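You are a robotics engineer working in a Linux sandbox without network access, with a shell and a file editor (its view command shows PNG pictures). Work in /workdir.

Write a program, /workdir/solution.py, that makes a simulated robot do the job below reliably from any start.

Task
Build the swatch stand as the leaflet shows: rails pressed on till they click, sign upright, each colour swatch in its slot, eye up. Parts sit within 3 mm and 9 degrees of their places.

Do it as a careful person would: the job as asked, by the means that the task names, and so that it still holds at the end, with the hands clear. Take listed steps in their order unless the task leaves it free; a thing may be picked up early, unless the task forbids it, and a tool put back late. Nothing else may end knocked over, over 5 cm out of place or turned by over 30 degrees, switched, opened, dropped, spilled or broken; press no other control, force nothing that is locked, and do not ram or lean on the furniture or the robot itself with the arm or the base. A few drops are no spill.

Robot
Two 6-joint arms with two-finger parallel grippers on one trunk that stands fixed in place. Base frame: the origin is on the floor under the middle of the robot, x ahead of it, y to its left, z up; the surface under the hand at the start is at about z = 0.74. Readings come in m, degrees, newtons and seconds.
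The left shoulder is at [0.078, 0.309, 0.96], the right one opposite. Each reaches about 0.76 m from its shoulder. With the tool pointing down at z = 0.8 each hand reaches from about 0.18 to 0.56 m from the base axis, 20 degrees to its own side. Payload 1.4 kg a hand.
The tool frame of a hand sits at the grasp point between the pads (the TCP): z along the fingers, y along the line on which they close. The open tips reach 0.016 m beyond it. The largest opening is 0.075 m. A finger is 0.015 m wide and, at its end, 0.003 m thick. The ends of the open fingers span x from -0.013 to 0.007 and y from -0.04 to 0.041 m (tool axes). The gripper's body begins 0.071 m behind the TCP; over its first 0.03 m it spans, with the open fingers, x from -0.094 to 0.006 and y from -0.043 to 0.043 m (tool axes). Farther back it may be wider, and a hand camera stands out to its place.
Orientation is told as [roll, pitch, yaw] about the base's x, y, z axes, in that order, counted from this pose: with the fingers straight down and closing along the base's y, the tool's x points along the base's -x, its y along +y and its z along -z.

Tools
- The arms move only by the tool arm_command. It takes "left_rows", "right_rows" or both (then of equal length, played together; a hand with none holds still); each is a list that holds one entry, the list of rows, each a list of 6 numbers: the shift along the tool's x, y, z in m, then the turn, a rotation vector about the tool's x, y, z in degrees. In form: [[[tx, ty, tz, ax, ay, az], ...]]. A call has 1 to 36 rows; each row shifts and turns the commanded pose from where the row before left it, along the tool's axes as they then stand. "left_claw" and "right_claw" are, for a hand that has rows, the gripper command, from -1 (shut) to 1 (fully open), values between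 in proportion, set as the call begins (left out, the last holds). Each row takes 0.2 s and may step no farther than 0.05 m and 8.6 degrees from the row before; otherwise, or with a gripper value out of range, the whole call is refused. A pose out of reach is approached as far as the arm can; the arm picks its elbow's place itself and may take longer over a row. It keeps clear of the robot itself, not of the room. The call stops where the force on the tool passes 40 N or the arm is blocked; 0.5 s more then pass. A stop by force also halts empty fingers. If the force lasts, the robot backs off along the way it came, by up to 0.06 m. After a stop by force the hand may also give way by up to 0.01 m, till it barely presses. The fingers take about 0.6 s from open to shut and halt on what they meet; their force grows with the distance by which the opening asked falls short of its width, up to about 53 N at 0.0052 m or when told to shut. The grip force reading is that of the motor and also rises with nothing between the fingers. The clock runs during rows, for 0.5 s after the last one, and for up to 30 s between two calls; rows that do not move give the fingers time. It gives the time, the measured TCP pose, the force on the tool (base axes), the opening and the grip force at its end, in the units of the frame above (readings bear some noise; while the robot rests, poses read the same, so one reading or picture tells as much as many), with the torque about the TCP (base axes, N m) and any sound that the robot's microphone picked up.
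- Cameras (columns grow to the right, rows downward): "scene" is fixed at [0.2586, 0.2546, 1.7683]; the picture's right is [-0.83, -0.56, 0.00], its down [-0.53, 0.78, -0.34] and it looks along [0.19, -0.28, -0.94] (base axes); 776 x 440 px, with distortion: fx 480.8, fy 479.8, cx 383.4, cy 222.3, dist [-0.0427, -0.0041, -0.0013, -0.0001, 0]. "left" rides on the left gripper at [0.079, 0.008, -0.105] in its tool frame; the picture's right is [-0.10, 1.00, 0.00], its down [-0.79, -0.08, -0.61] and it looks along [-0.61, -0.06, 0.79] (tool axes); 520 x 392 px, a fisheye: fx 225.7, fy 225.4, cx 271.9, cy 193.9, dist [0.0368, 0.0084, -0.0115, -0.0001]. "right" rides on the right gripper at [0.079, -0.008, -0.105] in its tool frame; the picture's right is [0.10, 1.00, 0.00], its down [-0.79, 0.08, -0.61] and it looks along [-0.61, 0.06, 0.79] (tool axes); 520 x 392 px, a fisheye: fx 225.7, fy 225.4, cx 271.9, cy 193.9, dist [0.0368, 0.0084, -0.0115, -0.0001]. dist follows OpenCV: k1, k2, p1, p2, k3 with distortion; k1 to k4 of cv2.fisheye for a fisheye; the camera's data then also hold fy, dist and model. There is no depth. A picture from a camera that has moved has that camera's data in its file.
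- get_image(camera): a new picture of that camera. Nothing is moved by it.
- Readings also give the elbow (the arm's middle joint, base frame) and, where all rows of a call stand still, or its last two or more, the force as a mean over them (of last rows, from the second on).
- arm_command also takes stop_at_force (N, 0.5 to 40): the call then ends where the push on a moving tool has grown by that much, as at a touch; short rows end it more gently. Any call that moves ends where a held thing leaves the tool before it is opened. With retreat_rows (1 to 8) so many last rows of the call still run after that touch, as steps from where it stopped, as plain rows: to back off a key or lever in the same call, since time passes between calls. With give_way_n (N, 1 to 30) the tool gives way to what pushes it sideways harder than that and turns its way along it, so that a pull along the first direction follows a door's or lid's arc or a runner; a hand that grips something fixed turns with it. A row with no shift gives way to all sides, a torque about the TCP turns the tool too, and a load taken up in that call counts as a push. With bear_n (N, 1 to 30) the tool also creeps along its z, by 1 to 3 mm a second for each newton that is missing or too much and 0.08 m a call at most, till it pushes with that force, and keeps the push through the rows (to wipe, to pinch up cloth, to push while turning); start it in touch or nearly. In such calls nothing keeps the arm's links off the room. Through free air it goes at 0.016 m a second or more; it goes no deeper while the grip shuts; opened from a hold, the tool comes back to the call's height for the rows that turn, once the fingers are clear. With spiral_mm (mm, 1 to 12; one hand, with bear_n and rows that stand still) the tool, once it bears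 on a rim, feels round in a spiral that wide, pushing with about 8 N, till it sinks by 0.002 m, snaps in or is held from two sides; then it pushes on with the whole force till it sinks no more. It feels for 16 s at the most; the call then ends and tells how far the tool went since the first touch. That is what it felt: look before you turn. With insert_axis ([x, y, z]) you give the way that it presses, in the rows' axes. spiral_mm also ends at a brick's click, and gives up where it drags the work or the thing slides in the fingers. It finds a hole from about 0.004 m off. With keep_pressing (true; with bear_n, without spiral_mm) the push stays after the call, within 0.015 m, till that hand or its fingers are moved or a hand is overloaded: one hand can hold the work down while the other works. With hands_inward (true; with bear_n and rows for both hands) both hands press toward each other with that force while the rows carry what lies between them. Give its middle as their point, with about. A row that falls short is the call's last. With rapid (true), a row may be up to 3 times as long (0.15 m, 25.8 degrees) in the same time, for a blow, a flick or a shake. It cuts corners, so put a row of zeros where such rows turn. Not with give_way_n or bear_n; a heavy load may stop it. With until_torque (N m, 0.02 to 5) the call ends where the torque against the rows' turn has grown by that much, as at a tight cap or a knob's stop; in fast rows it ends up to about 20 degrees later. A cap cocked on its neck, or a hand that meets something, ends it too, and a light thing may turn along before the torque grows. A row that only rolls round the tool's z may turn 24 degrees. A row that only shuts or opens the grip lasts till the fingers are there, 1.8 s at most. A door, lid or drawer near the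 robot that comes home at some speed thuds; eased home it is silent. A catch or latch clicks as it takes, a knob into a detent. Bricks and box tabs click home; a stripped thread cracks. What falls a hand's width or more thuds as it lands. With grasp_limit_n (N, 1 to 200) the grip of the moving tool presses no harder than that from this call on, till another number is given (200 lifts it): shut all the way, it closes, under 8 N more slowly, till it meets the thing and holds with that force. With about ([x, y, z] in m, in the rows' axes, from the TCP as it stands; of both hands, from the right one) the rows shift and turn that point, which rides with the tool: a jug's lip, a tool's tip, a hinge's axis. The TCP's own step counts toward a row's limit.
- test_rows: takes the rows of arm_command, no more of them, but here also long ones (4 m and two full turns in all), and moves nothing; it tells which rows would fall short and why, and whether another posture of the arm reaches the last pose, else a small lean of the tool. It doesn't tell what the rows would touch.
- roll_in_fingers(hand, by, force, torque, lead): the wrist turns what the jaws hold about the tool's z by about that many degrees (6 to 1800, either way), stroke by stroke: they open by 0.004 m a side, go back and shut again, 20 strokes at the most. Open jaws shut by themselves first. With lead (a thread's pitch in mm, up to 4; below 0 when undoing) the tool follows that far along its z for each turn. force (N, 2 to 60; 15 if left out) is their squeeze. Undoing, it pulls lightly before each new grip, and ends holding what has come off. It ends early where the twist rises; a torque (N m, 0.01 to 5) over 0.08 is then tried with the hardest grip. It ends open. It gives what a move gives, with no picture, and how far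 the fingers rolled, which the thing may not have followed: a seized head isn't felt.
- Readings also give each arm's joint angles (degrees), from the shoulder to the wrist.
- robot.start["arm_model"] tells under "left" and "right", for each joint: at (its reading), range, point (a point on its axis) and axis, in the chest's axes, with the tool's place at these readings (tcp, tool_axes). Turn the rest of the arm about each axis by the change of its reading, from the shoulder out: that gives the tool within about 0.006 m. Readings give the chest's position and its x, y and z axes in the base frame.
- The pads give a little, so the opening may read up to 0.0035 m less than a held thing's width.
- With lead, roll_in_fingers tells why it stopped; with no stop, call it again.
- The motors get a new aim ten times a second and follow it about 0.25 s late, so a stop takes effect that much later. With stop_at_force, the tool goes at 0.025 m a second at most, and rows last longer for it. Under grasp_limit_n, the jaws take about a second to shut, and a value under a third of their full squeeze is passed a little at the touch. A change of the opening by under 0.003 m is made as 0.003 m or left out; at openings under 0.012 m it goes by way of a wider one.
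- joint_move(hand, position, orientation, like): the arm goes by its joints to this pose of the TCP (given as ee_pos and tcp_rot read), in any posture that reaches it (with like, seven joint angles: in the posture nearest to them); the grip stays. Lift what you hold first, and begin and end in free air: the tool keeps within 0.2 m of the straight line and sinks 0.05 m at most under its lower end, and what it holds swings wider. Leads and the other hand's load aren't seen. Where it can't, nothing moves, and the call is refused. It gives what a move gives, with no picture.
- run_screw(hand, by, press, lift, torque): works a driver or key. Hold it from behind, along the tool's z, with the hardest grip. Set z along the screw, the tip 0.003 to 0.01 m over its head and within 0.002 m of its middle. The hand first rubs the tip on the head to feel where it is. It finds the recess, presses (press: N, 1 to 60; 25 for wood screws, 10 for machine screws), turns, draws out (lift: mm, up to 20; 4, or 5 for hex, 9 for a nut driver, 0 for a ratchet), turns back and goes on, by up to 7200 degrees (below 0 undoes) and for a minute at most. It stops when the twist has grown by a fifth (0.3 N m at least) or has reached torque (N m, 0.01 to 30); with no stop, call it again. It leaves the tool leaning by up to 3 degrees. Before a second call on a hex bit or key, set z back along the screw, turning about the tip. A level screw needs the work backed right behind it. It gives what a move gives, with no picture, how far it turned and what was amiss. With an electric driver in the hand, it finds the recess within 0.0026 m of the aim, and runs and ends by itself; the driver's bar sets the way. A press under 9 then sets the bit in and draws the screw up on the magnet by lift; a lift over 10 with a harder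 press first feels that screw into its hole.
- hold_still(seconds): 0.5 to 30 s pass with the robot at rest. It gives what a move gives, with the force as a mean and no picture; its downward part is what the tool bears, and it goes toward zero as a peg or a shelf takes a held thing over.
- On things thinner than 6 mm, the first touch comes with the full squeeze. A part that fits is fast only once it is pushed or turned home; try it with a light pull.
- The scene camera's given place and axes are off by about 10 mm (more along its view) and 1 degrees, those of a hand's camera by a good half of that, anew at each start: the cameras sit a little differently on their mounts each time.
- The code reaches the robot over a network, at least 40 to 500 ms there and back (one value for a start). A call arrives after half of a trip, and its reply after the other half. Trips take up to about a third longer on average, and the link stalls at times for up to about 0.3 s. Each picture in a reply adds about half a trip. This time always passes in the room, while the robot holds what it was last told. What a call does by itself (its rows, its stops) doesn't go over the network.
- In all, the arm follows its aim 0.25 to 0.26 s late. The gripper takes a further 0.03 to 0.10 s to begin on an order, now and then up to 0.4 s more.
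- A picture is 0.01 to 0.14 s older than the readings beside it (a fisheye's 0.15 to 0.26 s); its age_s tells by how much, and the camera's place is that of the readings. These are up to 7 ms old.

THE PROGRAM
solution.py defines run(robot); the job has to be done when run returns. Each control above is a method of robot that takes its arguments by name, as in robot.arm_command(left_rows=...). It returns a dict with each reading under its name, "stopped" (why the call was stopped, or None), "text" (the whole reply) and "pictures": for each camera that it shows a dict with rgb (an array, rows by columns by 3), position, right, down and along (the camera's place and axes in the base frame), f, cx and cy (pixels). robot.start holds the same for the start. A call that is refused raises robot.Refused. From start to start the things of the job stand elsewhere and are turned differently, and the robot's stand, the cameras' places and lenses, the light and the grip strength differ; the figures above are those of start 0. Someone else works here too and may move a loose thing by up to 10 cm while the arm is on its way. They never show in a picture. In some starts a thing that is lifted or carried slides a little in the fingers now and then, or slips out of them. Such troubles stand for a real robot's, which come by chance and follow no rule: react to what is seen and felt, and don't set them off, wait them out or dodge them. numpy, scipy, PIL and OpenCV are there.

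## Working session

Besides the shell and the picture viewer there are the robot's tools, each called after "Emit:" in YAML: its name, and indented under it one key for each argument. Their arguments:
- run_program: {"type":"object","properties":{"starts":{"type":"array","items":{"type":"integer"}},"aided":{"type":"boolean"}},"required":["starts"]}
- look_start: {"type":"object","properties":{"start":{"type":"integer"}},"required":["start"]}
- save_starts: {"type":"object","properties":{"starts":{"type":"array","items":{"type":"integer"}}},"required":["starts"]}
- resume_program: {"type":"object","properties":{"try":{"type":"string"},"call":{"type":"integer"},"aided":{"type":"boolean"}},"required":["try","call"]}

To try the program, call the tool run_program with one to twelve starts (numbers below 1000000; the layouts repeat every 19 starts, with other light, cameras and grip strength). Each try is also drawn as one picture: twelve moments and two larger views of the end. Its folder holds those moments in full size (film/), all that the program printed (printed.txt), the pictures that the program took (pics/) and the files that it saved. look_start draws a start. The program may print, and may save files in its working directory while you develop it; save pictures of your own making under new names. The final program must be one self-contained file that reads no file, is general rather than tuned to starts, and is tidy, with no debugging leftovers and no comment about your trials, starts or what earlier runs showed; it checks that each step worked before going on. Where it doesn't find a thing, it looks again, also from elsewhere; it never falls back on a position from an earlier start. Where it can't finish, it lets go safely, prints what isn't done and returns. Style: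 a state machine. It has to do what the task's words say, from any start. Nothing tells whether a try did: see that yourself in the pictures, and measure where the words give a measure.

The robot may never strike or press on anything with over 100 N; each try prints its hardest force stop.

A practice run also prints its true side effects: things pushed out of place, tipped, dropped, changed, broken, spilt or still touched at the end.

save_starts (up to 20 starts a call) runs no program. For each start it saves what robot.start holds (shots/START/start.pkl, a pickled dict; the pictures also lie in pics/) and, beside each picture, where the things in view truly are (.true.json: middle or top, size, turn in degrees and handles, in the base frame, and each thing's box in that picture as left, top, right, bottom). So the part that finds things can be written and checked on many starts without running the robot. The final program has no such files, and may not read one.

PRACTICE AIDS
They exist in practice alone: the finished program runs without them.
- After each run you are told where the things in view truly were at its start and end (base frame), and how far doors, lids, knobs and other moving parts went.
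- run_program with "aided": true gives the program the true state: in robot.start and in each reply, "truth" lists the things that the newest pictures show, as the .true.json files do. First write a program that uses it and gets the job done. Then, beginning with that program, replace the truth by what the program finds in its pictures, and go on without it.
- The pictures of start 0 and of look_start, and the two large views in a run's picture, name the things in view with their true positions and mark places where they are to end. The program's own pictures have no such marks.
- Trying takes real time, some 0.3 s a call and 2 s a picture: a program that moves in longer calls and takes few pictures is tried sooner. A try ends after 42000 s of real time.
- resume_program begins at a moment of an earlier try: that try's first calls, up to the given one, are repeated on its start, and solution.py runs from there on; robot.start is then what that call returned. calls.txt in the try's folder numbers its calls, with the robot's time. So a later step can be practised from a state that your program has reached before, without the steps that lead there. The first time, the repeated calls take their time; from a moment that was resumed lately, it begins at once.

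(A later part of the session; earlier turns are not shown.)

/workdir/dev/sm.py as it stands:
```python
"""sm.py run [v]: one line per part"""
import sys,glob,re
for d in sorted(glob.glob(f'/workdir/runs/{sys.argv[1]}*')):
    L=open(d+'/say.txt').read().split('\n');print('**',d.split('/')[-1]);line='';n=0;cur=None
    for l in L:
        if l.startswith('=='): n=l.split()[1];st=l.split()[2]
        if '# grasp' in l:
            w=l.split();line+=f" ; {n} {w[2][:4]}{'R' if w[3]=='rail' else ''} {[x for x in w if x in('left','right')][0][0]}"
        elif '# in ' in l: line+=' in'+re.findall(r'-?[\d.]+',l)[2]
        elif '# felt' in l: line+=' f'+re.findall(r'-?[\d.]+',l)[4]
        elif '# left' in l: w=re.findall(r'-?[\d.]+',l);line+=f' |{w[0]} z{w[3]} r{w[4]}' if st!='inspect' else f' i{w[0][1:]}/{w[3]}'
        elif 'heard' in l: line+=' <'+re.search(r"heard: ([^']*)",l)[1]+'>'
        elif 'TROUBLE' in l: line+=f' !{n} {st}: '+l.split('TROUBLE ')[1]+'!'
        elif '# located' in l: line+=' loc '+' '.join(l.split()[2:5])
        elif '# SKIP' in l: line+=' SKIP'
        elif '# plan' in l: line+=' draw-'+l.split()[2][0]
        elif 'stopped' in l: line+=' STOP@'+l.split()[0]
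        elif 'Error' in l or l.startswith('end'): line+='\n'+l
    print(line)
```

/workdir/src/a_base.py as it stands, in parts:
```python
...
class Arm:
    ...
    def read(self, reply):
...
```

Emit:
run_program:
  starts: [201,203,204,205,206,207,208,209,210,211,212,213]

```text
start 201: the program ran to its end; ended at 1690 s after 414 calls; force stops 0; side effects: none; picture: runs/023_start201/film.png
truly, at the start (base frame, m): swatch stand plinth middle [0.47, 0.087, 0.753], turned 171.0 degrees; colour swatch middle [0.435, -0.325, 0.769], turned -90.0 degrees; colour swatch middle [0.495, 0.425, 0.769], turned -90.0 degrees; colour swatch middle [0.495, 0.285, 0.769], turned -90.0 degrees; colour swatch middle [0.495, -0.185, 0.769], turned -90.0 degrees; colour swatch middle [0.435, -0.185, 0.769], turned -90.0 degrees; colour swatch middle [0.495, 0.355, 0.769], turned -90.0 degrees; colour swatch middle [0.435, 0.355, 0.769], turned -90.0 degrees; colour swatch middle [0.435, 0.425, 0.769], turned -90.0 degrees; colour swatch middle [0.495, -0.255, 0.769], turned -90.0 degrees; colour swatch middle [0.435, 0.285, 0.769], turned -90.0 degrees; colour swatch middle [0.435, -0.255, 0.769], turned -90.0 degrees; colour swatch middle [0.495, -0.325, 0.769], turned -90.0 degrees; header sign middle [0.62, -0.255, 0.808], turned -90.0 degrees; low rail middle [0.563, 0.358, 0.752], turned 83.0 degrees; middle rail middle [0.532, -0.276, 0.755], turned -94.0 degrees
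truly, at the end (base frame, m): swatch stand plinth middle [0.363, 0.006, 0.753], turned -178.0 degrees; colour swatch middle [0.435, -0.325, 0.769], turned -90.0 degrees; colour swatch middle [0.495, 0.425, 0.769], turned -90.0 degrees; colour swatch middle [0.495, 0.285, 0.769], turned -90.0 degrees; colour swatch middle [0.495, -0.185, 0.769], turned -90.0 degrees; colour swatch middle [0.435, -0.185, 0.769], turned -90.0 degrees; colour swatch middle [0.495, 0.355, 0.769], turned -90.0 degrees; colour swatch middle [0.435, 0.355, 0.769], turned -90.0 degrees; colour swatch middle [0.435, 0.425, 0.769], turned -90.0 degrees; colour swatch middle [0.495, -0.255, 0.769], turned -90.0 degrees; colour swatch middle [0.435, 0.285, 0.769], turned -90.0 degrees; colour swatch middle [0.435, -0.255, 0.769], turned -90.0 degrees; colour swatch middle [0.495, -0.325, 0.769], turned -90.0 degrees; header sign middle [0.62, -0.255, 0.808], turned -90.0 degrees; low rail middle [0.317, 0.29, 0.748], turned 90.0 degrees; middle rail middle [0.532, -0.276, 0.755], turned -94.0 degrees
Not done: low rail, middle rail, high rail, white swatch, grey swatch, brown swatch, black swatch, green swatch, teal swatch, blue swatch, purple swatch, red swatch, orange swatch, yellow swatch, pink swatch, sign

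start 203: the program ran to its end; ended at 1097 s after 528 calls; force stops 0; side effects: none; picture: runs/023_start203/film.png
truly, at the start (base frame, m): swatch stand plinth middle [0.501, 0.082, 0.753], turned 151.0 degrees; colour swatch middle [0.436, -0.277, 0.769], turned -93.0 degrees; colour swatch middle [0.495, 0.475, 0.769], turned -90.0 degrees; colour swatch middle [0.495, 0.335, 0.769], turned -90.0 degrees; colour swatch middle [0.504, -0.14, 0.769], turned -93.0 degrees; colour swatch middle [0.444, -0.137, 0.769], turned -93.0 degrees; colour swatch middle [0.495, 0.405, 0.769], turned -90.0 degrees; colour swatch middle [0.435, 0.405, 0.769], turned -90.0 degrees; colour swatch middle [0.435, 0.475, 0.769], turned -90.0 degrees; colour swatch middle [0.5, -0.21, 0.769], turned -93.0 degrees; colour swatch middle [0.435, 0.335, 0.769], turned -90.0 degrees; colour swatch middle [0.44, -0.207, 0.769], turned -93.0 degrees; colour swatch middle [0.496, -0.28, 0.769], turned -93.0 degrees; header sign middle [0.625, -0.217, 0.808], turned -93.0 degrees; low rail middle [0.555, 0.405, 0.752], turned -90.0 degrees; middle rail middle [0.56, -0.214, 0.76], turned -93.0 degrees
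truly, at the end (base frame, m): swatch stand plinth middle [0.337, 0.051, 0.753], turned -180.0 degrees; colour swatch middle [0.397, 0.113, 0.784], turned 179.0 degrees; colour swatch middle [0.357, 0.113, 0.784], turned -180.0 degrees; colour swatch middle [0.316, 0.113, 0.784], turned 180.0 degrees; colour swatch middle [0.276, 0.113, 0.784], turned 180.0 degrees; colour swatch middle [0.397, 0.065, 0.8], turned 179.0 degrees; colour swatch middle [0.357, 0.065, 0.8], turned -180.0 degrees; colour swatch middle [0.317, 0.065, 0.8], turned -180.0 degrees; colour swatch middle [0.276, 0.065, 0.8], turned -180.0 degrees; colour swatch middle [0.397, 0.017, 0.816], turned -179.0 degrees; colour swatch middle [0.356, 0.017, 0.816], turned 180.0 degrees; colour swatch middle [0.317, 0.017, 0.816], turned 179.0 degrees; colour swatch middle [0.276, 0.017, 0.816], turned 179.0 degrees; header sign middle [0.337, -0.027, 0.817], turned -180.0 degrees; low rail middle [0.337, 0.113, 0.761], turned -180.0 degrees; middle rail middle [0.337, 0.065, 0.769], turned -180.0 degrees

start 204: the program ran to its end; ended at 1205 s after 533 calls; force stops 0; side effects: none; picture: runs/023_start204/film.png
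truly, at the start (base frame, m): swatch stand plinth middle [0.487, -0.071, 0.753], turned -14.0 degrees; colour swatch middle [0.435, -0.425, 0.769], turned -90.0 degrees; colour swatch middle [0.507, 0.323, 0.769], turned -92.0 degrees; colour swatch middle [0.503, 0.183, 0.769], turned -92.0 degrees; colour swatch middle [0.495, -0.285, 0.769], turned -90.0 degrees; colour swatch middle [0.435, -0.285, 0.769], turned -90.0 degrees; colour swatch middle [0.505, 0.253, 0.769], turned -92.0 degrees; colour swatch middle [0.445, 0.255, 0.769], turned -92.0 degrees; colour swatch middle [0.447, 0.325, 0.769], turned -92.0 degrees; colour swatch middle [0.495, -0.355, 0.769], turned -90.0 degrees; colour swatch middle [0.443, 0.185, 0.769], turned -92.0 degrees; colour swatch middle [0.435, -0.355, 0.769], turned -90.0 degrees; colour swatch middle [0.495, -0.425, 0.769], turned -90.0 degrees; header sign middle [0.62, -0.355, 0.808], turned -90.0 degrees; low rail middle [0.565, 0.252, 0.752], turned -92.0 degrees; middle rail middle [0.555, -0.355, 0.76], turned -90.0 degrees
truly, at the end (base frame, m): swatch stand plinth middle [0.351, -0.02, 0.753], turned 180.0 degrees; colour swatch middle [0.41, 0.042, 0.784], turned -1.0 degrees; colour swatch middle [0.371, 0.042, 0.784], turned 179.0 degrees; colour swatch middle [0.331, 0.041, 0.784], turned 0.0 degrees; colour swatch middle [0.29, 0.04, 0.784], turned 180.0 degrees; colour swatch middle [0.41, -0.006, 0.8], turned 179.0 degrees; colour swatch middle [0.371, -0.006, 0.8], turned -1.0 degrees; colour swatch middle [0.331, -0.004, 0.8], turned 0.0 degrees; colour swatch middle [0.291, -0.006, 0.8], turned 179.0 degrees; colour swatch middle [0.411, -0.054, 0.816], turned 0.0 degrees; colour swatch middle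 [0.371, -0.053, 0.816], turned 0.0 degrees; colour swatch middle [0.331, -0.054, 0.816], turned 0.0 degrees; colour swatch middle [0.29, -0.054, 0.816], turned -1.0 degrees; header sign middle [0.351, -0.098, 0.817], turned 180.0 degrees; low rail middle [0.351, 0.042, 0.761], turned 0.0 degrees; middle rail middle [0.351, -0.006, 0.769], turned 0.0 degrees

start 205: the program ran to its end; ended at 1227 s after 547 calls; force stops 0; side effects: none; picture: runs/023_start205/film.png
truly, at the start (base frame, m): swatch stand plinth middle [0.496, 0.007, 0.753], turned 39.0 degrees; colour swatch middle [0.435, -0.375, 0.769], turned -90.0 degrees; colour swatch middle [0.495, 0.375, 0.769], turned -90.0 degrees; colour swatch middle [0.495, 0.235, 0.769], turned -90.0 degrees; colour swatch middle [0.495, -0.235, 0.769], turned -90.0 degrees; colour swatch middle [0.435, -0.235, 0.769], turned -90.0 degrees; colour swatch middle [0.495, 0.305, 0.769], turned -90.0 degrees; colour swatch middle [0.435, 0.305, 0.769], turned -90.0 degrees; colour swatch middle [0.435, 0.375, 0.769], turned -90.0 degrees; colour swatch middle [0.495, -0.305, 0.769], turned -90.0 degrees; colour swatch middle [0.435, 0.235, 0.769], turned -90.0 degrees; colour swatch middle [0.435, -0.305, 0.769], turned -90.0 degrees; colour swatch middle [0.495, -0.375, 0.769], turned -90.0 degrees; header sign middle [0.62, -0.305, 0.808], turned -90.0 degrees; low rail middle [0.555, 0.305, 0.752], turned -90.0 degrees; middle rail middle [0.555, -0.305, 0.76], turned -90.0 degrees
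truly, at the end (base frame, m): swatch stand plinth middle [0.351, 0.013, 0.753], turned 178.0 degrees; colour swatch middle [0.413, 0.073, 0.784], turned -2.0 degrees; colour swatch middle [0.373, 0.074, 0.784], turned 178.0 degrees; colour swatch middle [0.495, 0.235, 0.769], turned -90.0 degrees; colour swatch middle [0.293, 0.076, 0.784], turned 178.0 degrees; colour swatch middle [0.411, 0.024, 0.8], turned 178.0 degrees; colour swatch middle [0.372, 0.026, 0.8], turned -2.0 degrees; colour swatch middle [0.332, 0.028, 0.8], turned -3.0 degrees; colour swatch middle [0.291, 0.029, 0.8], turned 178.0 degrees; colour swatch middle [0.409, -0.023, 0.816], turned -2.0 degrees; colour swatch middle [0.37, -0.022, 0.816], turned -2.0 degrees; colour swatch middle [0.329, -0.021, 0.816], turned -2.0 degrees; colour swatch middle [0.29, -0.017, 0.816], turned -2.0 degrees; header sign middle [0.348, -0.069, 0.817], turned 178.0 degrees; low rail middle [0.353, 0.075, 0.761], turned 178.0 degrees; middle rail middle [0.351, 0.027, 0.769], turned -2.0 degrees

start 206: the program ran to its end; ended at 1859 s after 833 calls; force stops 0; side effects: none; picture: runs/023_start206/film.png
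truly, at the start (base frame, m): swatch stand plinth middle [0.562, 0.046, 0.753], turned -132.0 degrees; colour swatch middle [0.485, -0.325, 0.769], turned -90.0 degrees; colour swatch middle [0.551, 0.419, 0.769], turned -87.0 degrees; colour swatch middle [0.558, 0.279, 0.769], turned -87.0 degrees; colour swatch middle [0.545, -0.185, 0.769], turned -90.0 degrees; colour swatch middle [0.485, -0.185, 0.769], turned -90.0 degrees; colour swatch middle [0.555, 0.349, 0.769], turned -87.0 degrees; colour swatch middle [0.495, 0.346, 0.769], turned -87.0 degrees; colour swatch middle [0.491, 0.416, 0.769], turned -87.0 degrees; colour swatch middle [0.545, -0.255, 0.769], turned -90.0 degrees; colour swatch middle [0.498, 0.276, 0.769], turned -87.0 degrees; colour swatch middle [0.485, -0.255, 0.769], turned -90.0 degrees; colour swatch middle [0.545, -0.325, 0.769], turned -90.0 degrees; header sign middle [0.67, -0.255, 0.808], turned -90.0 degrees; low rail middle [0.615, 0.352, 0.752], turned -87.0 degrees; middle rail middle [0.605, -0.255, 0.76], turned -90.0 degrees
truly, at the end (base frame, m): swatch stand plinth middle [0.334, -0.011, 0.753], turned -179.0 degrees; colour swatch middle [0.393, 0.051, 0.784], turned -1.0 degrees; colour swatch middle [0.353, 0.051, 0.784], turned 180.0 degrees; colour swatch middle [0.314, 0.051, 0.784], turned 0.0 degrees; colour swatch middle [0.273, 0.051, 0.784], turned -180.0 degrees; colour swatch middle [0.394, 0.004, 0.8], turned -179.0 degrees; colour swatch middle [0.354, 0.003, 0.8], turned -180.0 degrees; colour swatch middle [0.313, 0.003, 0.8], turned 180.0 degrees; colour swatch middle [0.274, 0.002, 0.8], turned -180.0 degrees; colour swatch middle [0.394, -0.042, 0.816], turned -179.0 degrees; colour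 swatch middle [0.354, -0.043, 0.816], turned 1.0 degrees; colour swatch middle [0.314, -0.043, 0.816], turned -179.0 degrees; colour swatch middle [0.274, -0.043, 0.816], turned 1.0 degrees; header sign middle [0.335, -0.083, 0.792], turned -180.0 degrees; low rail middle [0.333, 0.051, 0.761], turned -180.0 degrees; middle rail middle [0.334, 0.003, 0.769], turned -179.0 degrees
Not done: sign

start 207: the program ran to its end; ended at 1251 s after 561 calls; force stops 0; side effects: none; picture: runs/023_start207/film.png
truly, at the start (base frame, m): swatch stand plinth middle [0.454, 0.006, 0.753], turned -80.0 degrees; colour swatch middle [0.435, -0.375, 0.769], turned -90.0 degrees; colour swatch middle [0.504, 0.366, 0.769], turned -91.0 degrees; colour swatch middle [0.501, 0.226, 0.769], turned -91.0 degrees; colour swatch middle [0.495, -0.235, 0.769], turned -90.0 degrees; colour swatch middle [0.435, -0.235, 0.769], turned -90.0 degrees; colour swatch middle [0.502, 0.296, 0.769], turned -91.0 degrees; colour swatch middle [0.442, 0.297, 0.769], turned -91.0 degrees; colour swatch middle [0.444, 0.367, 0.769], turned -91.0 degrees; colour swatch middle [0.495, -0.305, 0.769], turned -90.0 degrees; colour swatch middle [0.441, 0.227, 0.769], turned -91.0 degrees; colour swatch middle [0.435, -0.305, 0.769], turned -90.0 degrees; colour swatch middle [0.495, -0.375, 0.769], turned -90.0 degrees; header sign middle [0.62, -0.305, 0.808], turned -90.0 degrees; low rail middle [0.562, 0.295, 0.752], turned -91.0 degrees; middle rail middle [0.524, -0.301, 0.755], turned 92.0 degrees
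truly, at the end (base frame, m): swatch stand plinth middle [0.357, -0.001, 0.753], turned -179.0 degrees; colour swatch middle [0.416, 0.061, 0.784], turned 0.0 degrees; colour swatch middle [0.376, 0.061, 0.784], turned -180.0 degrees; colour swatch middle [0.336, 0.061, 0.784], turned 0.0 degrees; colour swatch middle [0.296, 0.06, 0.784], turned -179.0 degrees; colour swatch middle [0.416, 0.015, 0.8], turned -179.0 degrees; colour swatch middle [0.376, 0.013, 0.8], turned 180.0 degrees; colour swatch middle [0.336, 0.012, 0.8], turned -180.0 degrees; colour swatch middle [0.296, 0.012, 0.8], turned -180.0 degrees; colour swatch middle [0.418, -0.034, 0.816], turned 1.0 degrees; colour swatch middle [0.377, -0.035, 0.816], turned 1.0 degrees; colour swatch middle [0.337, -0.037, 0.816], turned 1.0 degrees; colour swatch middle [0.297, -0.036, 0.816], turned 0.0 degrees; header sign middle [0.359, -0.08, 0.817], turned -179.0 degrees; low rail middle [0.356, 0.061, 0.761], turned -179.0 degrees; middle rail middle [0.357, 0.013, 0.769], turned -179.0 degrees

start 208: the program ran to its end; ended at 1217 s after 593 calls; force stops 0; side effects: none; picture: runs/023_start208/film.png
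truly, at the start (base frame, m): swatch stand plinth middle [0.496, -0.018, 0.753], turned -104.0 degrees; colour swatch middle [0.435, -0.375, 0.769], turned -90.0 degrees; colour swatch middle [0.502, 0.354, 0.769], turned -91.0 degrees; colour swatch middle [0.5, 0.214, 0.769], turned -91.0 degrees; colour swatch middle [0.495, -0.235, 0.769], turned -90.0 degrees; colour swatch middle [0.435, -0.235, 0.769], turned -90.0 degrees; colour swatch middle [0.501, 0.284, 0.769], turned -91.0 degrees; colour swatch middle [0.441, 0.285, 0.769], turned -91.0 degrees; colour swatch middle [0.442, 0.355, 0.769], turned -91.0 degrees; colour swatch middle [0.495, -0.305, 0.769], turned -90.0 degrees; colour swatch middle [0.44, 0.215, 0.769], turned -91.0 degrees; colour swatch middle [0.435, -0.305, 0.769], turned -90.0 degrees; colour swatch middle [0.495, -0.375, 0.769], turned -90.0 degrees; header sign middle [0.62, -0.305, 0.808], turned -90.0 degrees; low rail middle [0.561, 0.283, 0.752], turned -91.0 degrees; middle rail middle [0.546, -0.331, 0.755], turned -88.0 degrees
truly, at the end (base frame, m): swatch stand plinth middle [0.352, 0.0, 0.753], turned -179.0 degrees; colour swatch middle [0.411, 0.064, 0.784], turned 1.0 degrees; colour swatch middle [0.371, 0.063, 0.784], turned -179.0 degrees; colour swatch middle [0.331, 0.062, 0.784], turned 1.0 degrees; colour swatch middle [0.291, 0.061, 0.784], turned -179.0 degrees; colour swatch middle [0.412, 0.016, 0.8], turned -179.0 degrees; colour swatch middle [0.372, 0.017, 0.8], turned 1.0 degrees; colour swatch middle [0.332, 0.014, 0.8], turned 1.0 degrees; colour swatch middle [0.292, 0.013, 0.8], turned -179.0 degrees; colour swatch middle [0.413, -0.032, 0.816], turned 2.0 degrees; colour swatch middle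 [0.373, -0.033, 0.816], turned 2.0 degrees; colour swatch middle [0.333, -0.034, 0.816], turned 1.0 degrees; colour swatch middle [0.293, -0.036, 0.816], turned 2.0 degrees; header sign middle [0.355, -0.078, 0.817], turned -179.0 degrees; low rail middle [0.351, 0.062, 0.761], turned 1.0 degrees; middle rail middle [0.352, 0.014, 0.769], turned -179.0 degrees

start 209: the program ran to its end; ended at 1169 s after 569 calls; force stops 0; side effects: none; picture: runs/023_start209/film.png
truly, at the start (base frame, m): swatch stand plinth middle [0.468, 0.013, 0.753], turned -165.0 degrees; colour swatch middle [0.435, -0.375, 0.769], turned -90.0 degrees; colour swatch middle [0.504, 0.371, 0.769], turned -93.0 degrees; colour swatch middle [0.496, 0.232, 0.769], turned -93.0 degrees; colour swatch middle [0.495, -0.235, 0.769], turned -90.0 degrees; colour swatch middle [0.435, -0.235, 0.769], turned -90.0 degrees; colour swatch middle [0.5, 0.302, 0.769], turned -93.0 degrees; colour swatch middle [0.44, 0.305, 0.769], turned -93.0 degrees; colour swatch middle [0.444, 0.375, 0.769], turned -93.0 degrees; colour swatch middle [0.495, -0.305, 0.769], turned -90.0 degrees; colour swatch middle [0.437, 0.235, 0.769], turned -93.0 degrees; colour swatch middle [0.435, -0.305, 0.769], turned -90.0 degrees; colour swatch middle [0.495, -0.375, 0.769], turned -90.0 degrees; header sign middle [0.62, -0.305, 0.808], turned -90.0 degrees; low rail middle [0.56, 0.298, 0.752], turned -93.0 degrees; middle rail middle [0.555, -0.305, 0.76], turned -90.0 degrees
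truly, at the end (base frame, m): swatch stand plinth middle [0.357, 0.011, 0.753], turned -177.0 degrees; colour swatch middle [0.413, 0.076, 0.784], turned 3.0 degrees; colour swatch middle [0.373, 0.074, 0.784], turned -177.0 degrees; colour swatch middle [0.496, 0.232, 0.769], turned -93.0 degrees; colour swatch middle [0.294, 0.07, 0.784], turned -177.0 degrees; colour swatch middle [0.416, 0.028, 0.8], turned -177.0 degrees; colour swatch middle [0.376, 0.026, 0.8], turned -177.0 degrees; colour swatch middle [0.336, 0.024, 0.8], turned -178.0 degrees; colour swatch middle [0.297, 0.022, 0.8], turned -178.0 degrees; colour swatch middle [0.418, -0.02, 0.816], turned 3.0 degrees; colour swatch middle [0.378, -0.022, 0.816], turned 3.0 degrees; colour swatch middle [0.338, -0.024, 0.816], turned 2.0 degrees; colour swatch middle [0.298, -0.026, 0.816], turned 2.0 degrees; header sign middle [0.362, -0.066, 0.817], turned -177.0 degrees; low rail middle [0.353, 0.073, 0.761], turned -177.0 degrees; middle rail middle [0.356, 0.025, 0.769], turned 3.0 degrees

start 210: the program ran to its end; ended at 770 s after 275 calls; force stops 0; side effects: none; picture: runs/023_start210/film.png
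truly, at the start (base frame, m): swatch stand plinth middle [0.467, 0.039, 0.753], turned -179.0 degrees; colour swatch middle [0.435, -0.321, 0.769], turned -91.0 degrees; colour swatch middle [0.506, 0.422, 0.769], turned -93.0 degrees; colour swatch middle [0.499, 0.282, 0.769], turned -93.0 degrees; colour swatch middle [0.498, -0.182, 0.769], turned -91.0 degrees; colour swatch middle [0.438, -0.181, 0.769], turned -91.0 degrees; colour swatch middle [0.503, 0.352, 0.769], turned -93.0 degrees; colour swatch middle [0.443, 0.355, 0.769], turned -93.0 degrees; colour swatch middle [0.446, 0.425, 0.769], turned -93.0 degrees; colour swatch middle [0.496, -0.252, 0.769], turned -91.0 degrees; colour swatch middle [0.439, 0.285, 0.769], turned -93.0 degrees; colour swatch middle [0.436, -0.251, 0.769], turned -91.0 degrees; colour swatch middle [0.495, -0.322, 0.769], turned -91.0 degrees; header sign middle [0.621, -0.255, 0.808], turned -91.0 degrees; low rail middle [0.563, 0.349, 0.752], turned -93.0 degrees; middle rail middle [0.556, -0.253, 0.76], turned -91.0 degrees
truly, at the end (base frame, m): swatch stand plinth middle [0.361, 0.012, 0.753], turned -176.0 degrees; colour swatch middle [0.435, -0.321, 0.769], turned -91.0 degrees; colour swatch middle [0.506, 0.422, 0.769], turned -93.0 degrees; colour swatch middle [0.499, 0.282, 0.769], turned -93.0 degrees; colour swatch middle [0.498, -0.182, 0.769], turned -91.0 degrees; colour swatch middle [0.438, -0.181, 0.769], turned -91.0 degrees; colour swatch middle [0.503, 0.352, 0.769], turned -93.0 degrees; colour swatch middle [0.443, 0.355, 0.769], turned -93.0 degrees; colour swatch middle [0.446, 0.425, 0.769], turned -93.0 degrees; colour swatch middle [0.496, -0.252, 0.769], turned -91.0 degrees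; colour swatch middle [0.439, 0.285, 0.769], turned -93.0 degrees; colour swatch middle [0.436, -0.251, 0.769], turned -91.0 degrees; colour swatch middle [0.495, -0.322, 0.769], turned -91.0 degrees; header sign middle [0.621, -0.255, 0.808], turned -91.0 degrees; low rail middle [0.357, 0.074, 0.761], turned 3.0 degrees; middle rail middle [0.36, 0.026, 0.769], turned -176.0 degrees
Not done: high rail, white swatch, grey swatch, brown swatch, black swatch, green swatch, teal swatch, blue swatch, purple swatch, red swatch, orange swatch, yellow swatch, pink swatch, sign

start 211: the program ran to its end; ended at 1091 s after 574 calls; force stops 0; side effects: none; picture: runs/023_start211/film.png
truly, at the start (base frame, m): swatch stand plinth middle [0.478, 0.052, 0.753], turned -177.0 degrees; colour swatch middle [0.435, -0.325, 0.769], turned -90.0 degrees; colour swatch middle [0.495, 0.425, 0.769], turned -90.0 degrees; colour swatch middle [0.495, 0.285, 0.769], turned -90.0 degrees; colour swatch middle [0.495, -0.185, 0.769], turned -90.0 degrees; colour swatch middle [0.435, -0.185, 0.769], turned -90.0 degrees; colour swatch middle [0.495, 0.355, 0.769], turned -90.0 degrees; colour swatch middle [0.435, 0.355, 0.769], turned -90.0 degrees; colour swatch middle [0.435, 0.425, 0.769], turned -90.0 degrees; colour swatch middle [0.495, -0.255, 0.769], turned -90.0 degrees; colour swatch middle [0.435, 0.285, 0.769], turned -90.0 degrees; colour swatch middle [0.435, -0.255, 0.769], turned -90.0 degrees; colour swatch middle [0.495, -0.325, 0.769], turned -90.0 degrees; header sign middle [0.62, -0.255, 0.808], turned -90.0 degrees; low rail middle [0.555, 0.355, 0.752], turned -90.0 degrees; middle rail middle [0.555, -0.255, 0.76], turned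 -90.0 degrees
truly, at the end (base frame, m): swatch stand plinth middle [0.363, 0.012, 0.753], turned -177.0 degrees; colour swatch middle [0.435, -0.325, 0.769], turned -90.0 degrees; colour swatch middle [0.495, 0.425, 0.769], turned -90.0 degrees; colour swatch middle [0.495, 0.285, 0.769], turned -90.0 degrees; colour swatch middle [0.495, -0.185, 0.769], turned -90.0 degrees; colour swatch middle [0.422, 0.03, 0.8], turned -177.0 degrees; colour swatch middle [0.382, 0.027, 0.8], turned -177.0 degrees; colour swatch middle [0.297, 0.304, 0.742], turned 92.0 degrees; colour swatch middle [0.435, 0.425, 0.769], turned -90.0 degrees; colour swatch middle [0.424, -0.018, 0.816], turned -177.0 degrees; colour swatch middle [0.384, -0.02, 0.816], turned 3.0 degrees; colour swatch middle [0.345, -0.023, 0.816], turned -177.0 degrees; colour swatch middle [0.305, -0.028, 0.816], turned 3.0 degrees; header sign middle [0.62, -0.255, 0.808], turned -90.0 degrees; low rail middle [0.359, 0.074, 0.761], turned -177.0 degrees; middle rail middle [0.362, 0.026, 0.769], turned -177.0 degrees
Not done: blue swatch, purple swatch, red swatch, orange swatch, yellow swatch, pink swatch, sign

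start 212: the program ran to its end; ended at 1218 s after 564 calls; force stops 0; side effects: none; picture: runs/023_start212/film.png
truly, at the start (base frame, m): swatch stand plinth middle [0.523, 0.069, 0.753], turned 37.0 degrees; colour swatch middle [0.435, -0.325, 0.769], turned -90.0 degrees; colour swatch middle [0.495, 0.425, 0.769], turned -90.0 degrees; colour swatch middle [0.495, 0.285, 0.769], turned -90.0 degrees; colour swatch middle [0.495, -0.185, 0.769], turned -90.0 degrees; colour swatch middle [0.435, -0.185, 0.769], turned -90.0 degrees; colour swatch middle [0.495, 0.355, 0.769], turned -90.0 degrees; colour swatch middle [0.435, 0.355, 0.769], turned -90.0 degrees; colour swatch middle [0.435, 0.425, 0.769], turned -90.0 degrees; colour swatch middle [0.495, -0.255, 0.769], turned -90.0 degrees; colour swatch middle [0.435, 0.285, 0.769], turned -90.0 degrees; colour swatch middle [0.435, -0.255, 0.769], turned -90.0 degrees; colour swatch middle [0.495, -0.325, 0.769], turned -90.0 degrees; header sign middle [0.62, -0.255, 0.808], turned -90.0 degrees; low rail middle [0.513, 0.376, 0.752], turned 90.0 degrees; middle rail middle [0.555, -0.255, 0.76], turned -90.0 degrees
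truly, at the end (base frame, m): swatch stand plinth middle [0.35, 0.014, 0.753], turned 180.0 degrees; colour swatch middle [0.409, 0.076, 0.784], turned -1.0 degrees; colour swatch middle [0.369, 0.076, 0.784], turned 179.0 degrees; colour swatch middle [0.33, 0.076, 0.784], turned -1.0 degrees; colour swatch middle [0.29, 0.076, 0.784], turned 180.0 degrees; colour swatch middle [0.409, 0.028, 0.8], turned 179.0 degrees; colour swatch middle [0.369, 0.028, 0.8], turned 179.0 degrees; colour swatch middle [0.33, 0.028, 0.8], turned 179.0 degrees; colour swatch middle [0.289, 0.028, 0.8], turned 179.0 degrees; colour swatch middle [0.409, -0.02, 0.816], turned -180.0 degrees; colour swatch middle [0.369, -0.021, 0.816], turned 0.0 degrees; colour swatch middle [0.329, -0.02, 0.816], turned 179.0 degrees; colour swatch middle [0.289, -0.02, 0.816], turned -1.0 degrees; header sign middle [0.35, -0.064, 0.817], turned 180.0 degrees; low rail middle [0.35, 0.076, 0.761], turned 0.0 degrees; middle rail middle [0.35, 0.028, 0.769], turned 180.0 degrees

start 213: the program ran to its end; ended at 1274 s after 631 calls; force stops 0; side effects: none; picture: runs/023_start213/film.png
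truly, at the start (base frame, m): swatch stand plinth middle [0.569, 0.092, 0.753], turned 69.0 degrees; colour swatch middle [0.485, -0.275, 0.769], turned -90.0 degrees; colour swatch middle [0.562, 0.453, 0.769], turned -90.0 degrees; colour swatch middle [0.563, 0.313, 0.769], turned -90.0 degrees; colour swatch middle [0.545, -0.135, 0.769], turned -90.0 degrees; colour swatch middle [0.485, -0.135, 0.769], turned -90.0 degrees; colour swatch middle [0.563, 0.383, 0.769], turned -90.0 degrees; colour swatch middle [0.503, 0.382, 0.769], turned -90.0 degrees; colour swatch middle [0.502, 0.452, 0.769], turned -90.0 degrees; colour swatch middle [0.545, -0.205, 0.769], turned -90.0 degrees; colour swatch middle [0.503, 0.312, 0.769], turned -90.0 degrees; colour swatch middle [0.485, -0.205, 0.769], turned -90.0 degrees; colour swatch middle [0.545, -0.275, 0.769], turned -90.0 degrees; header sign middle [0.67, -0.205, 0.808], turned -90.0 degrees; low rail middle [0.623, 0.383, 0.752], turned -90.0 degrees; middle rail middle [0.615, -0.215, 0.755], turned 77.0 degrees
truly, at the end (base frame, m): swatch stand plinth middle [0.332, 0.047, 0.753], turned -179.0 degrees; colour swatch middle [0.391, 0.11, 0.784], turned 180.0 degrees; colour swatch middle [0.351, 0.109, 0.784], turned -180.0 degrees; colour swatch middle [0.311, 0.109, 0.784], turned 180.0 degrees; colour swatch middle [0.271, 0.11, 0.784], turned -179.0 degrees; colour swatch middle [0.391, 0.062, 0.8], turned -180.0 degrees; colour swatch middle [0.351, 0.061, 0.8], turned -179.0 degrees; colour swatch middle [0.311, 0.061, 0.8], turned -180.0 degrees; colour swatch middle [0.272, 0.06, 0.8], turned 180.0 degrees; colour swatch middle [0.393, 0.014, 0.816], turned -179.0 degrees; colour swatch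 middle [0.352, 0.013, 0.816], turned -179.0 degrees; colour swatch middle [0.312, 0.013, 0.816], turned 180.0 degrees; colour swatch middle [0.273, 0.012, 0.816], turned -180.0 degrees; header sign middle [0.333, -0.029, 0.817], turned -179.0 degrees; low rail middle [0.331, 0.109, 0.761], turned -179.0 degrees; middle rail middle [0.332, 0.061, 0.769], turned -179.0 degrees
```

```bash
cd /workdir; cp -r src v/src_023; python3 - <<'E'
t=open('dev/sm.py').read()
t=t.replace("    print(line)\n","""    if len(sys.argv)<3: line=re.sub(r' ; \\d+ \\w+ [lr] in-?[0-3]\\.\\d? (<snap>|\\|0\\.[6-9]\\d? z\\S+ r\\S+)(?= ;| i| draw)','.',line);line=re.sub(r' i\\.[6-9]\\d?/-?[0-2]\\.\\d?',',',line);line=re.sub(r'( loc [a-z ]+ 0.0( \\S+)??)(?= loc| !)','~',line)
    print(line[:900]+(' ... '+line[-70:] if len(line)>900 else ''))
""")
open('dev/sm.py','w').write(t)
E
python3 dev/sm.py 023
```

```text
** 023_start201
~~~ loc low rail 0.51~~~ loc middle rail 0.54~~~~~~~ !30 search: the high rail is not to be seen!~~~~~~~ !139 search: the high rail is not to be seen!~~~~~~~ !192 search: the high rail is not to be seen!~~~~~~~ !245 search: the high rail is not to be seen!~~~ loc high rail 0.64 draw-p !326 draw_plinth: the plinth has moved! draw-p ; 346 lowR l !346 pick: the low rail is not where it was! loc low rail 0.83 ; 364 lowR l !364 pick: the low rail has moved! !368 read_part: the low rail is not where it was! loc low rail 0.59 ; 381 lowR l !390 hand_over: the low rail is not between the fingers!
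end 414 t 1690.2 cpu 606.74 plinth [353.3   4.6 740. ] -178.52
** 023_start203
 draw-p. ; 68 middR r in3.6 f2.9 <snap>... ; 176 brow r in6.1 f0.3 |0.87 z-0.6 r-0.6 ; 204 blac r in7.4 f0.3 |0.9 z-0.9 r-2.6... ; 310 purp l in8.5 f2.1 |0.9 z-0.2 r-1.5 ; 336 red r in8.4 f1.3 |0.88 z-0.9 r-3.3... draw-t. draw-t,,,,,,,,,,,,,
end 528 t 1097.3 cpu 140.37 plinth [341.7  53.4 741. ] -179.43
** 023_start204
 draw-p draw-p.... ; 162 grey l in7.6 f0.6 |0.58 z0.1 r-0.7. ; 214 blac r in7.4 f0.5 |0.87 z-0.8 r-0.9... ; 321 purp l in7.5 f0.6 |0.89 z-0.1 r-1.4.... draw-t. draw-t,,,,,,,,,,,,,
end 533 t 1204.9 cpu 132.93 plinth [350.2 -24.9 740.7] 178.86
** 023_start205
 draw-p ; 46 lowR l !46 pick: the low rail has moved! ; 52 lowR l in8.9 f4.3 f2.1 <snap>. ; 103 highR l in8.2 f2.9 <snap> ; 133 whit r in6.9 f-0.1 |0.9 z-0.4 r-4.5. ; 186 brow r in7.5 f0.9 |0.85 z0. r1.6. ; 241 gree r in8.1 f0.5 |0.9 z-1.5 r-2.8... ; 354 red r in8.1 f0.2 |0.91 z-1.4 r-3.8 ; 383 oran l in8.9 f1.5 |0.88 z-0.6 r-1.8 ; 414 yell l !414 pick: the tray has moved! ; 423 yell l !423 pick: the tray is not where it was! SKIP loc tray 0.76 [512.8. draw-t. draw-t,,,,,,,,,,,,
end 547 t 1226.7 cpu 164.52 plinth [343.9  13.4 741.5] 178.15
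** 023_start206
 draw-p draw-p. ; 82 middR r in4.1 f4.2 f4.7 f4.8 f5. f5.8 f5.3 f5.3 f5.4 f5.3 !107 feel: the middle rail does not go in! in3.5 f3.4 f3.8 f3.7 f3.7 f3.7 f3.9 f3.9 f4. f4. !129 feel: the middle rail does not go in! in2. <snap> ; 156 highR l !168 carry: the plinth has moved! draw-p in12.2 f2.8 <snap>. ; 231 grey l in8.4 f0.9 |0.85 z0.6 r0.3 ; 262 brow r in9.1 f0.8 |0.87 z-0.8 r-0.5 ; 293 blac r in9.1 f0.9 |0.89 z-0.4 r-5.2.... ; 434 red r in7.9 f1.2 |0.91 z-1.3 r-3.2 ; 462 oran l !462 pick: the tray has moved!. ; 493 yell l in7. f5. f4.6 f4.2 |0.85 z-1. r-2.3 ; 527 pink r in10.1 f2.4 |0.82 z-1. r-0.2 draw-t ; 573 sign r in14.6 f15.1 f12.8 f12.8 f14.8 f15.7 f15.3 f15. f15. f14.8 !594 feel: the sign does not go in! in14.5 f15.1 f14.9 f14.5 f14.7 f14.5 f8.4 |0.0 z0. r0. !627 check: the sign is not in its place!~~~~~~~ !631 search: the sign is not to be seen!~~~~~~~ !685 search: the sign is no ... its way!
end 833 t 1859.1 cpu 206.91 plinth [345.6 -10.8 741.1] -179.8
** 023_start207
 draw-p draw-p !46 draw_plinth: the plinth has moved! draw-p. ; 96 middR r in9.3 f2.6 <snap>.. ; 193 grey l in8.7 f1.5 |0.77 z0.1 r0.1. ; 247 blac r in7.6 f1.3 |0.85 z-0.7 r-0.2.... ; 378 red r in7.3 f-0.2 |0.9 z-1.1 r-3.4.. ; 454 pink r in7.3 f0.1 |0.81 z-0.4 r-1.6 draw-t. draw-t,,,,,,,,,,,,,
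end 561 t 1250.3 cpu 166.35 plinth [351.9   1.6 740.7] -178.46
** 023_start208
 draw-p ; 43 lowR l !43 pick: the low rail has moved! !58 pick: there is no way to take the low rail! loc low rail 0.57 ; 65 lowR l !65 pick: the low rail is not between the fingers! loc low rail 0.8.. ; 157 highR l in9.6 f4.4 f3.1 f2.6 <snap>. ; 215 grey l in9.5 f0.5 |0.59 z-0.2 r-1.5.... ; 347 blue l in9.6 f0.3 |0.9 z-0.3 r-2.8. ; 400 red r in7. f-0.4 |0.89 z-1. r-3.2. ; 456 yell l in8.6 f2.2 |0.87 z-0.4 r-2.8. draw-t. draw-t,,,,,,,,,,,,,
end 593 t 1217.0 cpu 213.81 plinth [363.6 -19.2 740.7] 177.81
** 023_start209
 !24 find_plinth: the plinth has moved! draw-p..... ; 179 brow r in8.1 f0.3 |0.87 z-0.5 r-0.2. ; 238 gree r in8. f-0.2 |0.88 z-1.7 r-2.5 ; 269 teal l in8.4 f0.4 |0.88 z-0.9 r-3.2. ; 324 purp l in9.3 f1.6 |0.88 z-0.5 r-2... ; 409 yell l !409 pick: the tray has moved! draw-p ; 433 yell l !433 pick: the tray has moved! SKIP. draw-t ; 479 sign r in14. f14.2 f13.2 f12.2 f10.8 f10.9 f11.3 f10.8 f10.4 f10.2 !503 feel: the sign does not go in! in1.8 |0.87 z0.2 r-0.5 draw-t,,, i.53/-0.9,,,,,,,,
end 569 t 1168.6 cpu 140.12 plinth [361.4   7.8 740.3] -177.66
** 023_start210
 draw-p ; 45 lowR l in9.2 f8.9 f9. f9. f2.6 <snap> ; 78 middR r in9.4 f2.7 <snap> ; 111 highR l !111 pick: the high rail is not where it was! loc high rail 0.87 ; 128 highR l !128 pick: the high rail is not where it was! loc high rail 0.85 ; 148 highR l !148 pick: the high rail is not where it was! loc high rail 0.83 ; 167 highR l !167 pick: the high rail is not where it was! loc high rail 0.84 ; 187 highR l !187 pick: the high rail is not where it was! loc high rail 0.84 ; 207 highR l !207 pick: the high rail is not where it was! loc high rail 0.84 ; 227 highR l !227 pick: the high rail is not where it was! loc high rail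 0.89 ; 247 highR l !247 pick: the high rail is not where it was! loc high rail 0.88 ; 265 highR l !265 pick: the high rail is not where it was!
end 275 t 769.9 cpu 175.25 plinth [355.1   5.4 740.6] -177.51
** 023_start211
 draw-p.. ; 96 highR l in13.2 f13.2 f13.2 f13.2 f13.2 f13.2 f13.2 f6.5 f8. f8.8 !120 feel: the high rail does not go in! in9. f5.4 f3.2 f2.8 <snap>. ; 176 grey l !197 insert: the grey swatch cannot be brought over its seat! in9.1 f1.3 |0.83 z0.1 r-0.6. ; 247 blac r in8.2 f1.5 |0.84 z-0.6 r-6.2 ; 273 gree r in7.4 f0.1 |0.88 z-1.4 r-2.5 ; 302 teal l in8.5 f8.5 f8.5 f4.6 f4.6 f4.6 f4.6 f4.6 f4.6 f4.6 !325 feel: the teal swatch does not go in! in0.5 |0.85 z-0.6 r-2. ; 352 blue l in8.4 f8.4 f8.4 f7.1 f8.6 f7.5 f8.9 f7.4 f7.7 f5.3 !375 feel: the blue swatch does not go in! in10.6 f10.5 f10.4 f10.4 f10.4 f10.4 f10.4 f10.4 f10.4 f10.4 !399 feel: the blue swatch does not go in! in10. f10. f10. f10. f10. f10. f10. f9.5 f11.1 f6.3 !423 feel: the blue swatch does not go in! in10.3 f10.4 f10.4 f10.4 f10.4 f10.4 f10.4 f6. f13.2 f8.8 !447 feel: the blue swatch does not go in! in10.3 f10.4 f10.4 f10.5 f ... s seat!
end 574 t 1091.0 cpu 112.63 plinth [362.3   4.7 740.3] -178.43
** 023_start212
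 draw-p draw-p ; 59 lowR l.. ; 124 highR l in9.4 f2.9 <snap>. ; 181 grey l in5.5 f-2. |0.7 z0.5 r0. ; 209 brow r in8.1 f0.8 |0.87 z-0.5 r-0.3 ; 236 blac r in8.8 f2. |0.89 z-1.1 r-1.5.. ; 319 blue l in10.2 f2.8 |0.91 z-0.4 r-2.3. ; 373 red r in7.9 f-0. |0.91 z-1.2 r-4.1. ; 427 yell l in7.7 f0.8 |0.88 z-0.3 r-2.2 ; 455 pink r in8. f1. |0.86 z-0.2 r-1.7 draw-t. draw-t,,,,,,,,,,,,,
end 564 t 1218.1 cpu 177.59 plinth [344.1   6.3 741.3] 178.79
** 023_start213
 draw-p !30 draw_plinth: the plinth has moved! draw-p draw-p. ; 95 middR r in9.1 f3.3 f1.9 <snap>... ; 220 brow r in7.9 f0.4 |0.88 z-1.2 r-0.3.. ; 306 teal l in7.9 f1.2 |0.86 z-0.9 r-2.5... ; 414 oran l in9.7 f3.7 |0.87 z-0.5 r-1.9.. draw-t ; 516 sign r in11.5 f11.4 f11.2 f11.1 f11.3 f11. f11.6 f10.8 f10.6 f11. !538 feel: the sign does not go in! in11.7 f11.3 f11.1 f10.9 f11.3 f10.6 f10.6 f10.9 f10.4 f10. !562 feel: the sign does not go in! in13.5 f4. |0.93 z-0.7 r1.4 draw-t,,,,,,,,,,,,,
end 631 t 1273.7 cpu 200.14 plinth [328.4  48.3 741. ] -179.11
```

```bash
cd /workdir; ls; ls dev src runs | head -120; wc -l src/*.py; cat solution.py | head -30
```

```text
dev
k0.py
mont.py
pics
runs
shots
solution.py
src
start0
v
dev:
__pycache__
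b1.py
b2.py
b3.py
bm0.py
bm1.py
bm2.py
bm3.py
cal0.py
cal15.pkl
cn0.py
cn1.py
cn2.py
cn3.py
cn4.py
devw.py
ed.py
fake.py
fing.pkl
g1.py
g2.py
g3.py
g4.py
g5.py
g6.py
g7.py
g8.py
g9.py
h0.py
k1.py
k2.py
kin.py
lm.py
marks.pk
mk.py
o1.py
o2.py
o3.py
pv.py
pv.tmp
q1.py
q2.py
q3.py
q4.py
q5.py
rp.py
s1.py
s2.py
s3.py
say.txt
sm.py
stub.sh
t1.py
t2.py
t3.py
t4.py
t5.py
t6.py
t7.py
t8.py
t9.py
vis0.py
vis1.py
w1.py
w2.py
z.py

runs:
002_start1
003_start0
004_start0
004_start15
005_start1
005_start12
005_start17
005_start3
005_start4
005_start8
006_start0
006_start12
006_start4
006_start7
007_start12
007_start4
007_start7
008_start12
008_start4
008_start7
009_start0
009_start1
009_start11
009_start17
009_start3
009_start4
009_start8
009_start9
010_start0
011_start0
012_start0
013_start0
014_start0
014_start17
014_start3
014_start4
015_start3
016_start3
017_start3
018_start0
018_start17
018_start3
018_start4
019_start0
019_start17
019_start3
019_start4
020_start0
020_start4
020_start6
020_start9
  916 src/a_base.py
  262 src/b_rig.py
  721 src/c_job.py
 1899 total
import sys;sys.path.insert(0,'/workdir/dev')
from devw import run
```

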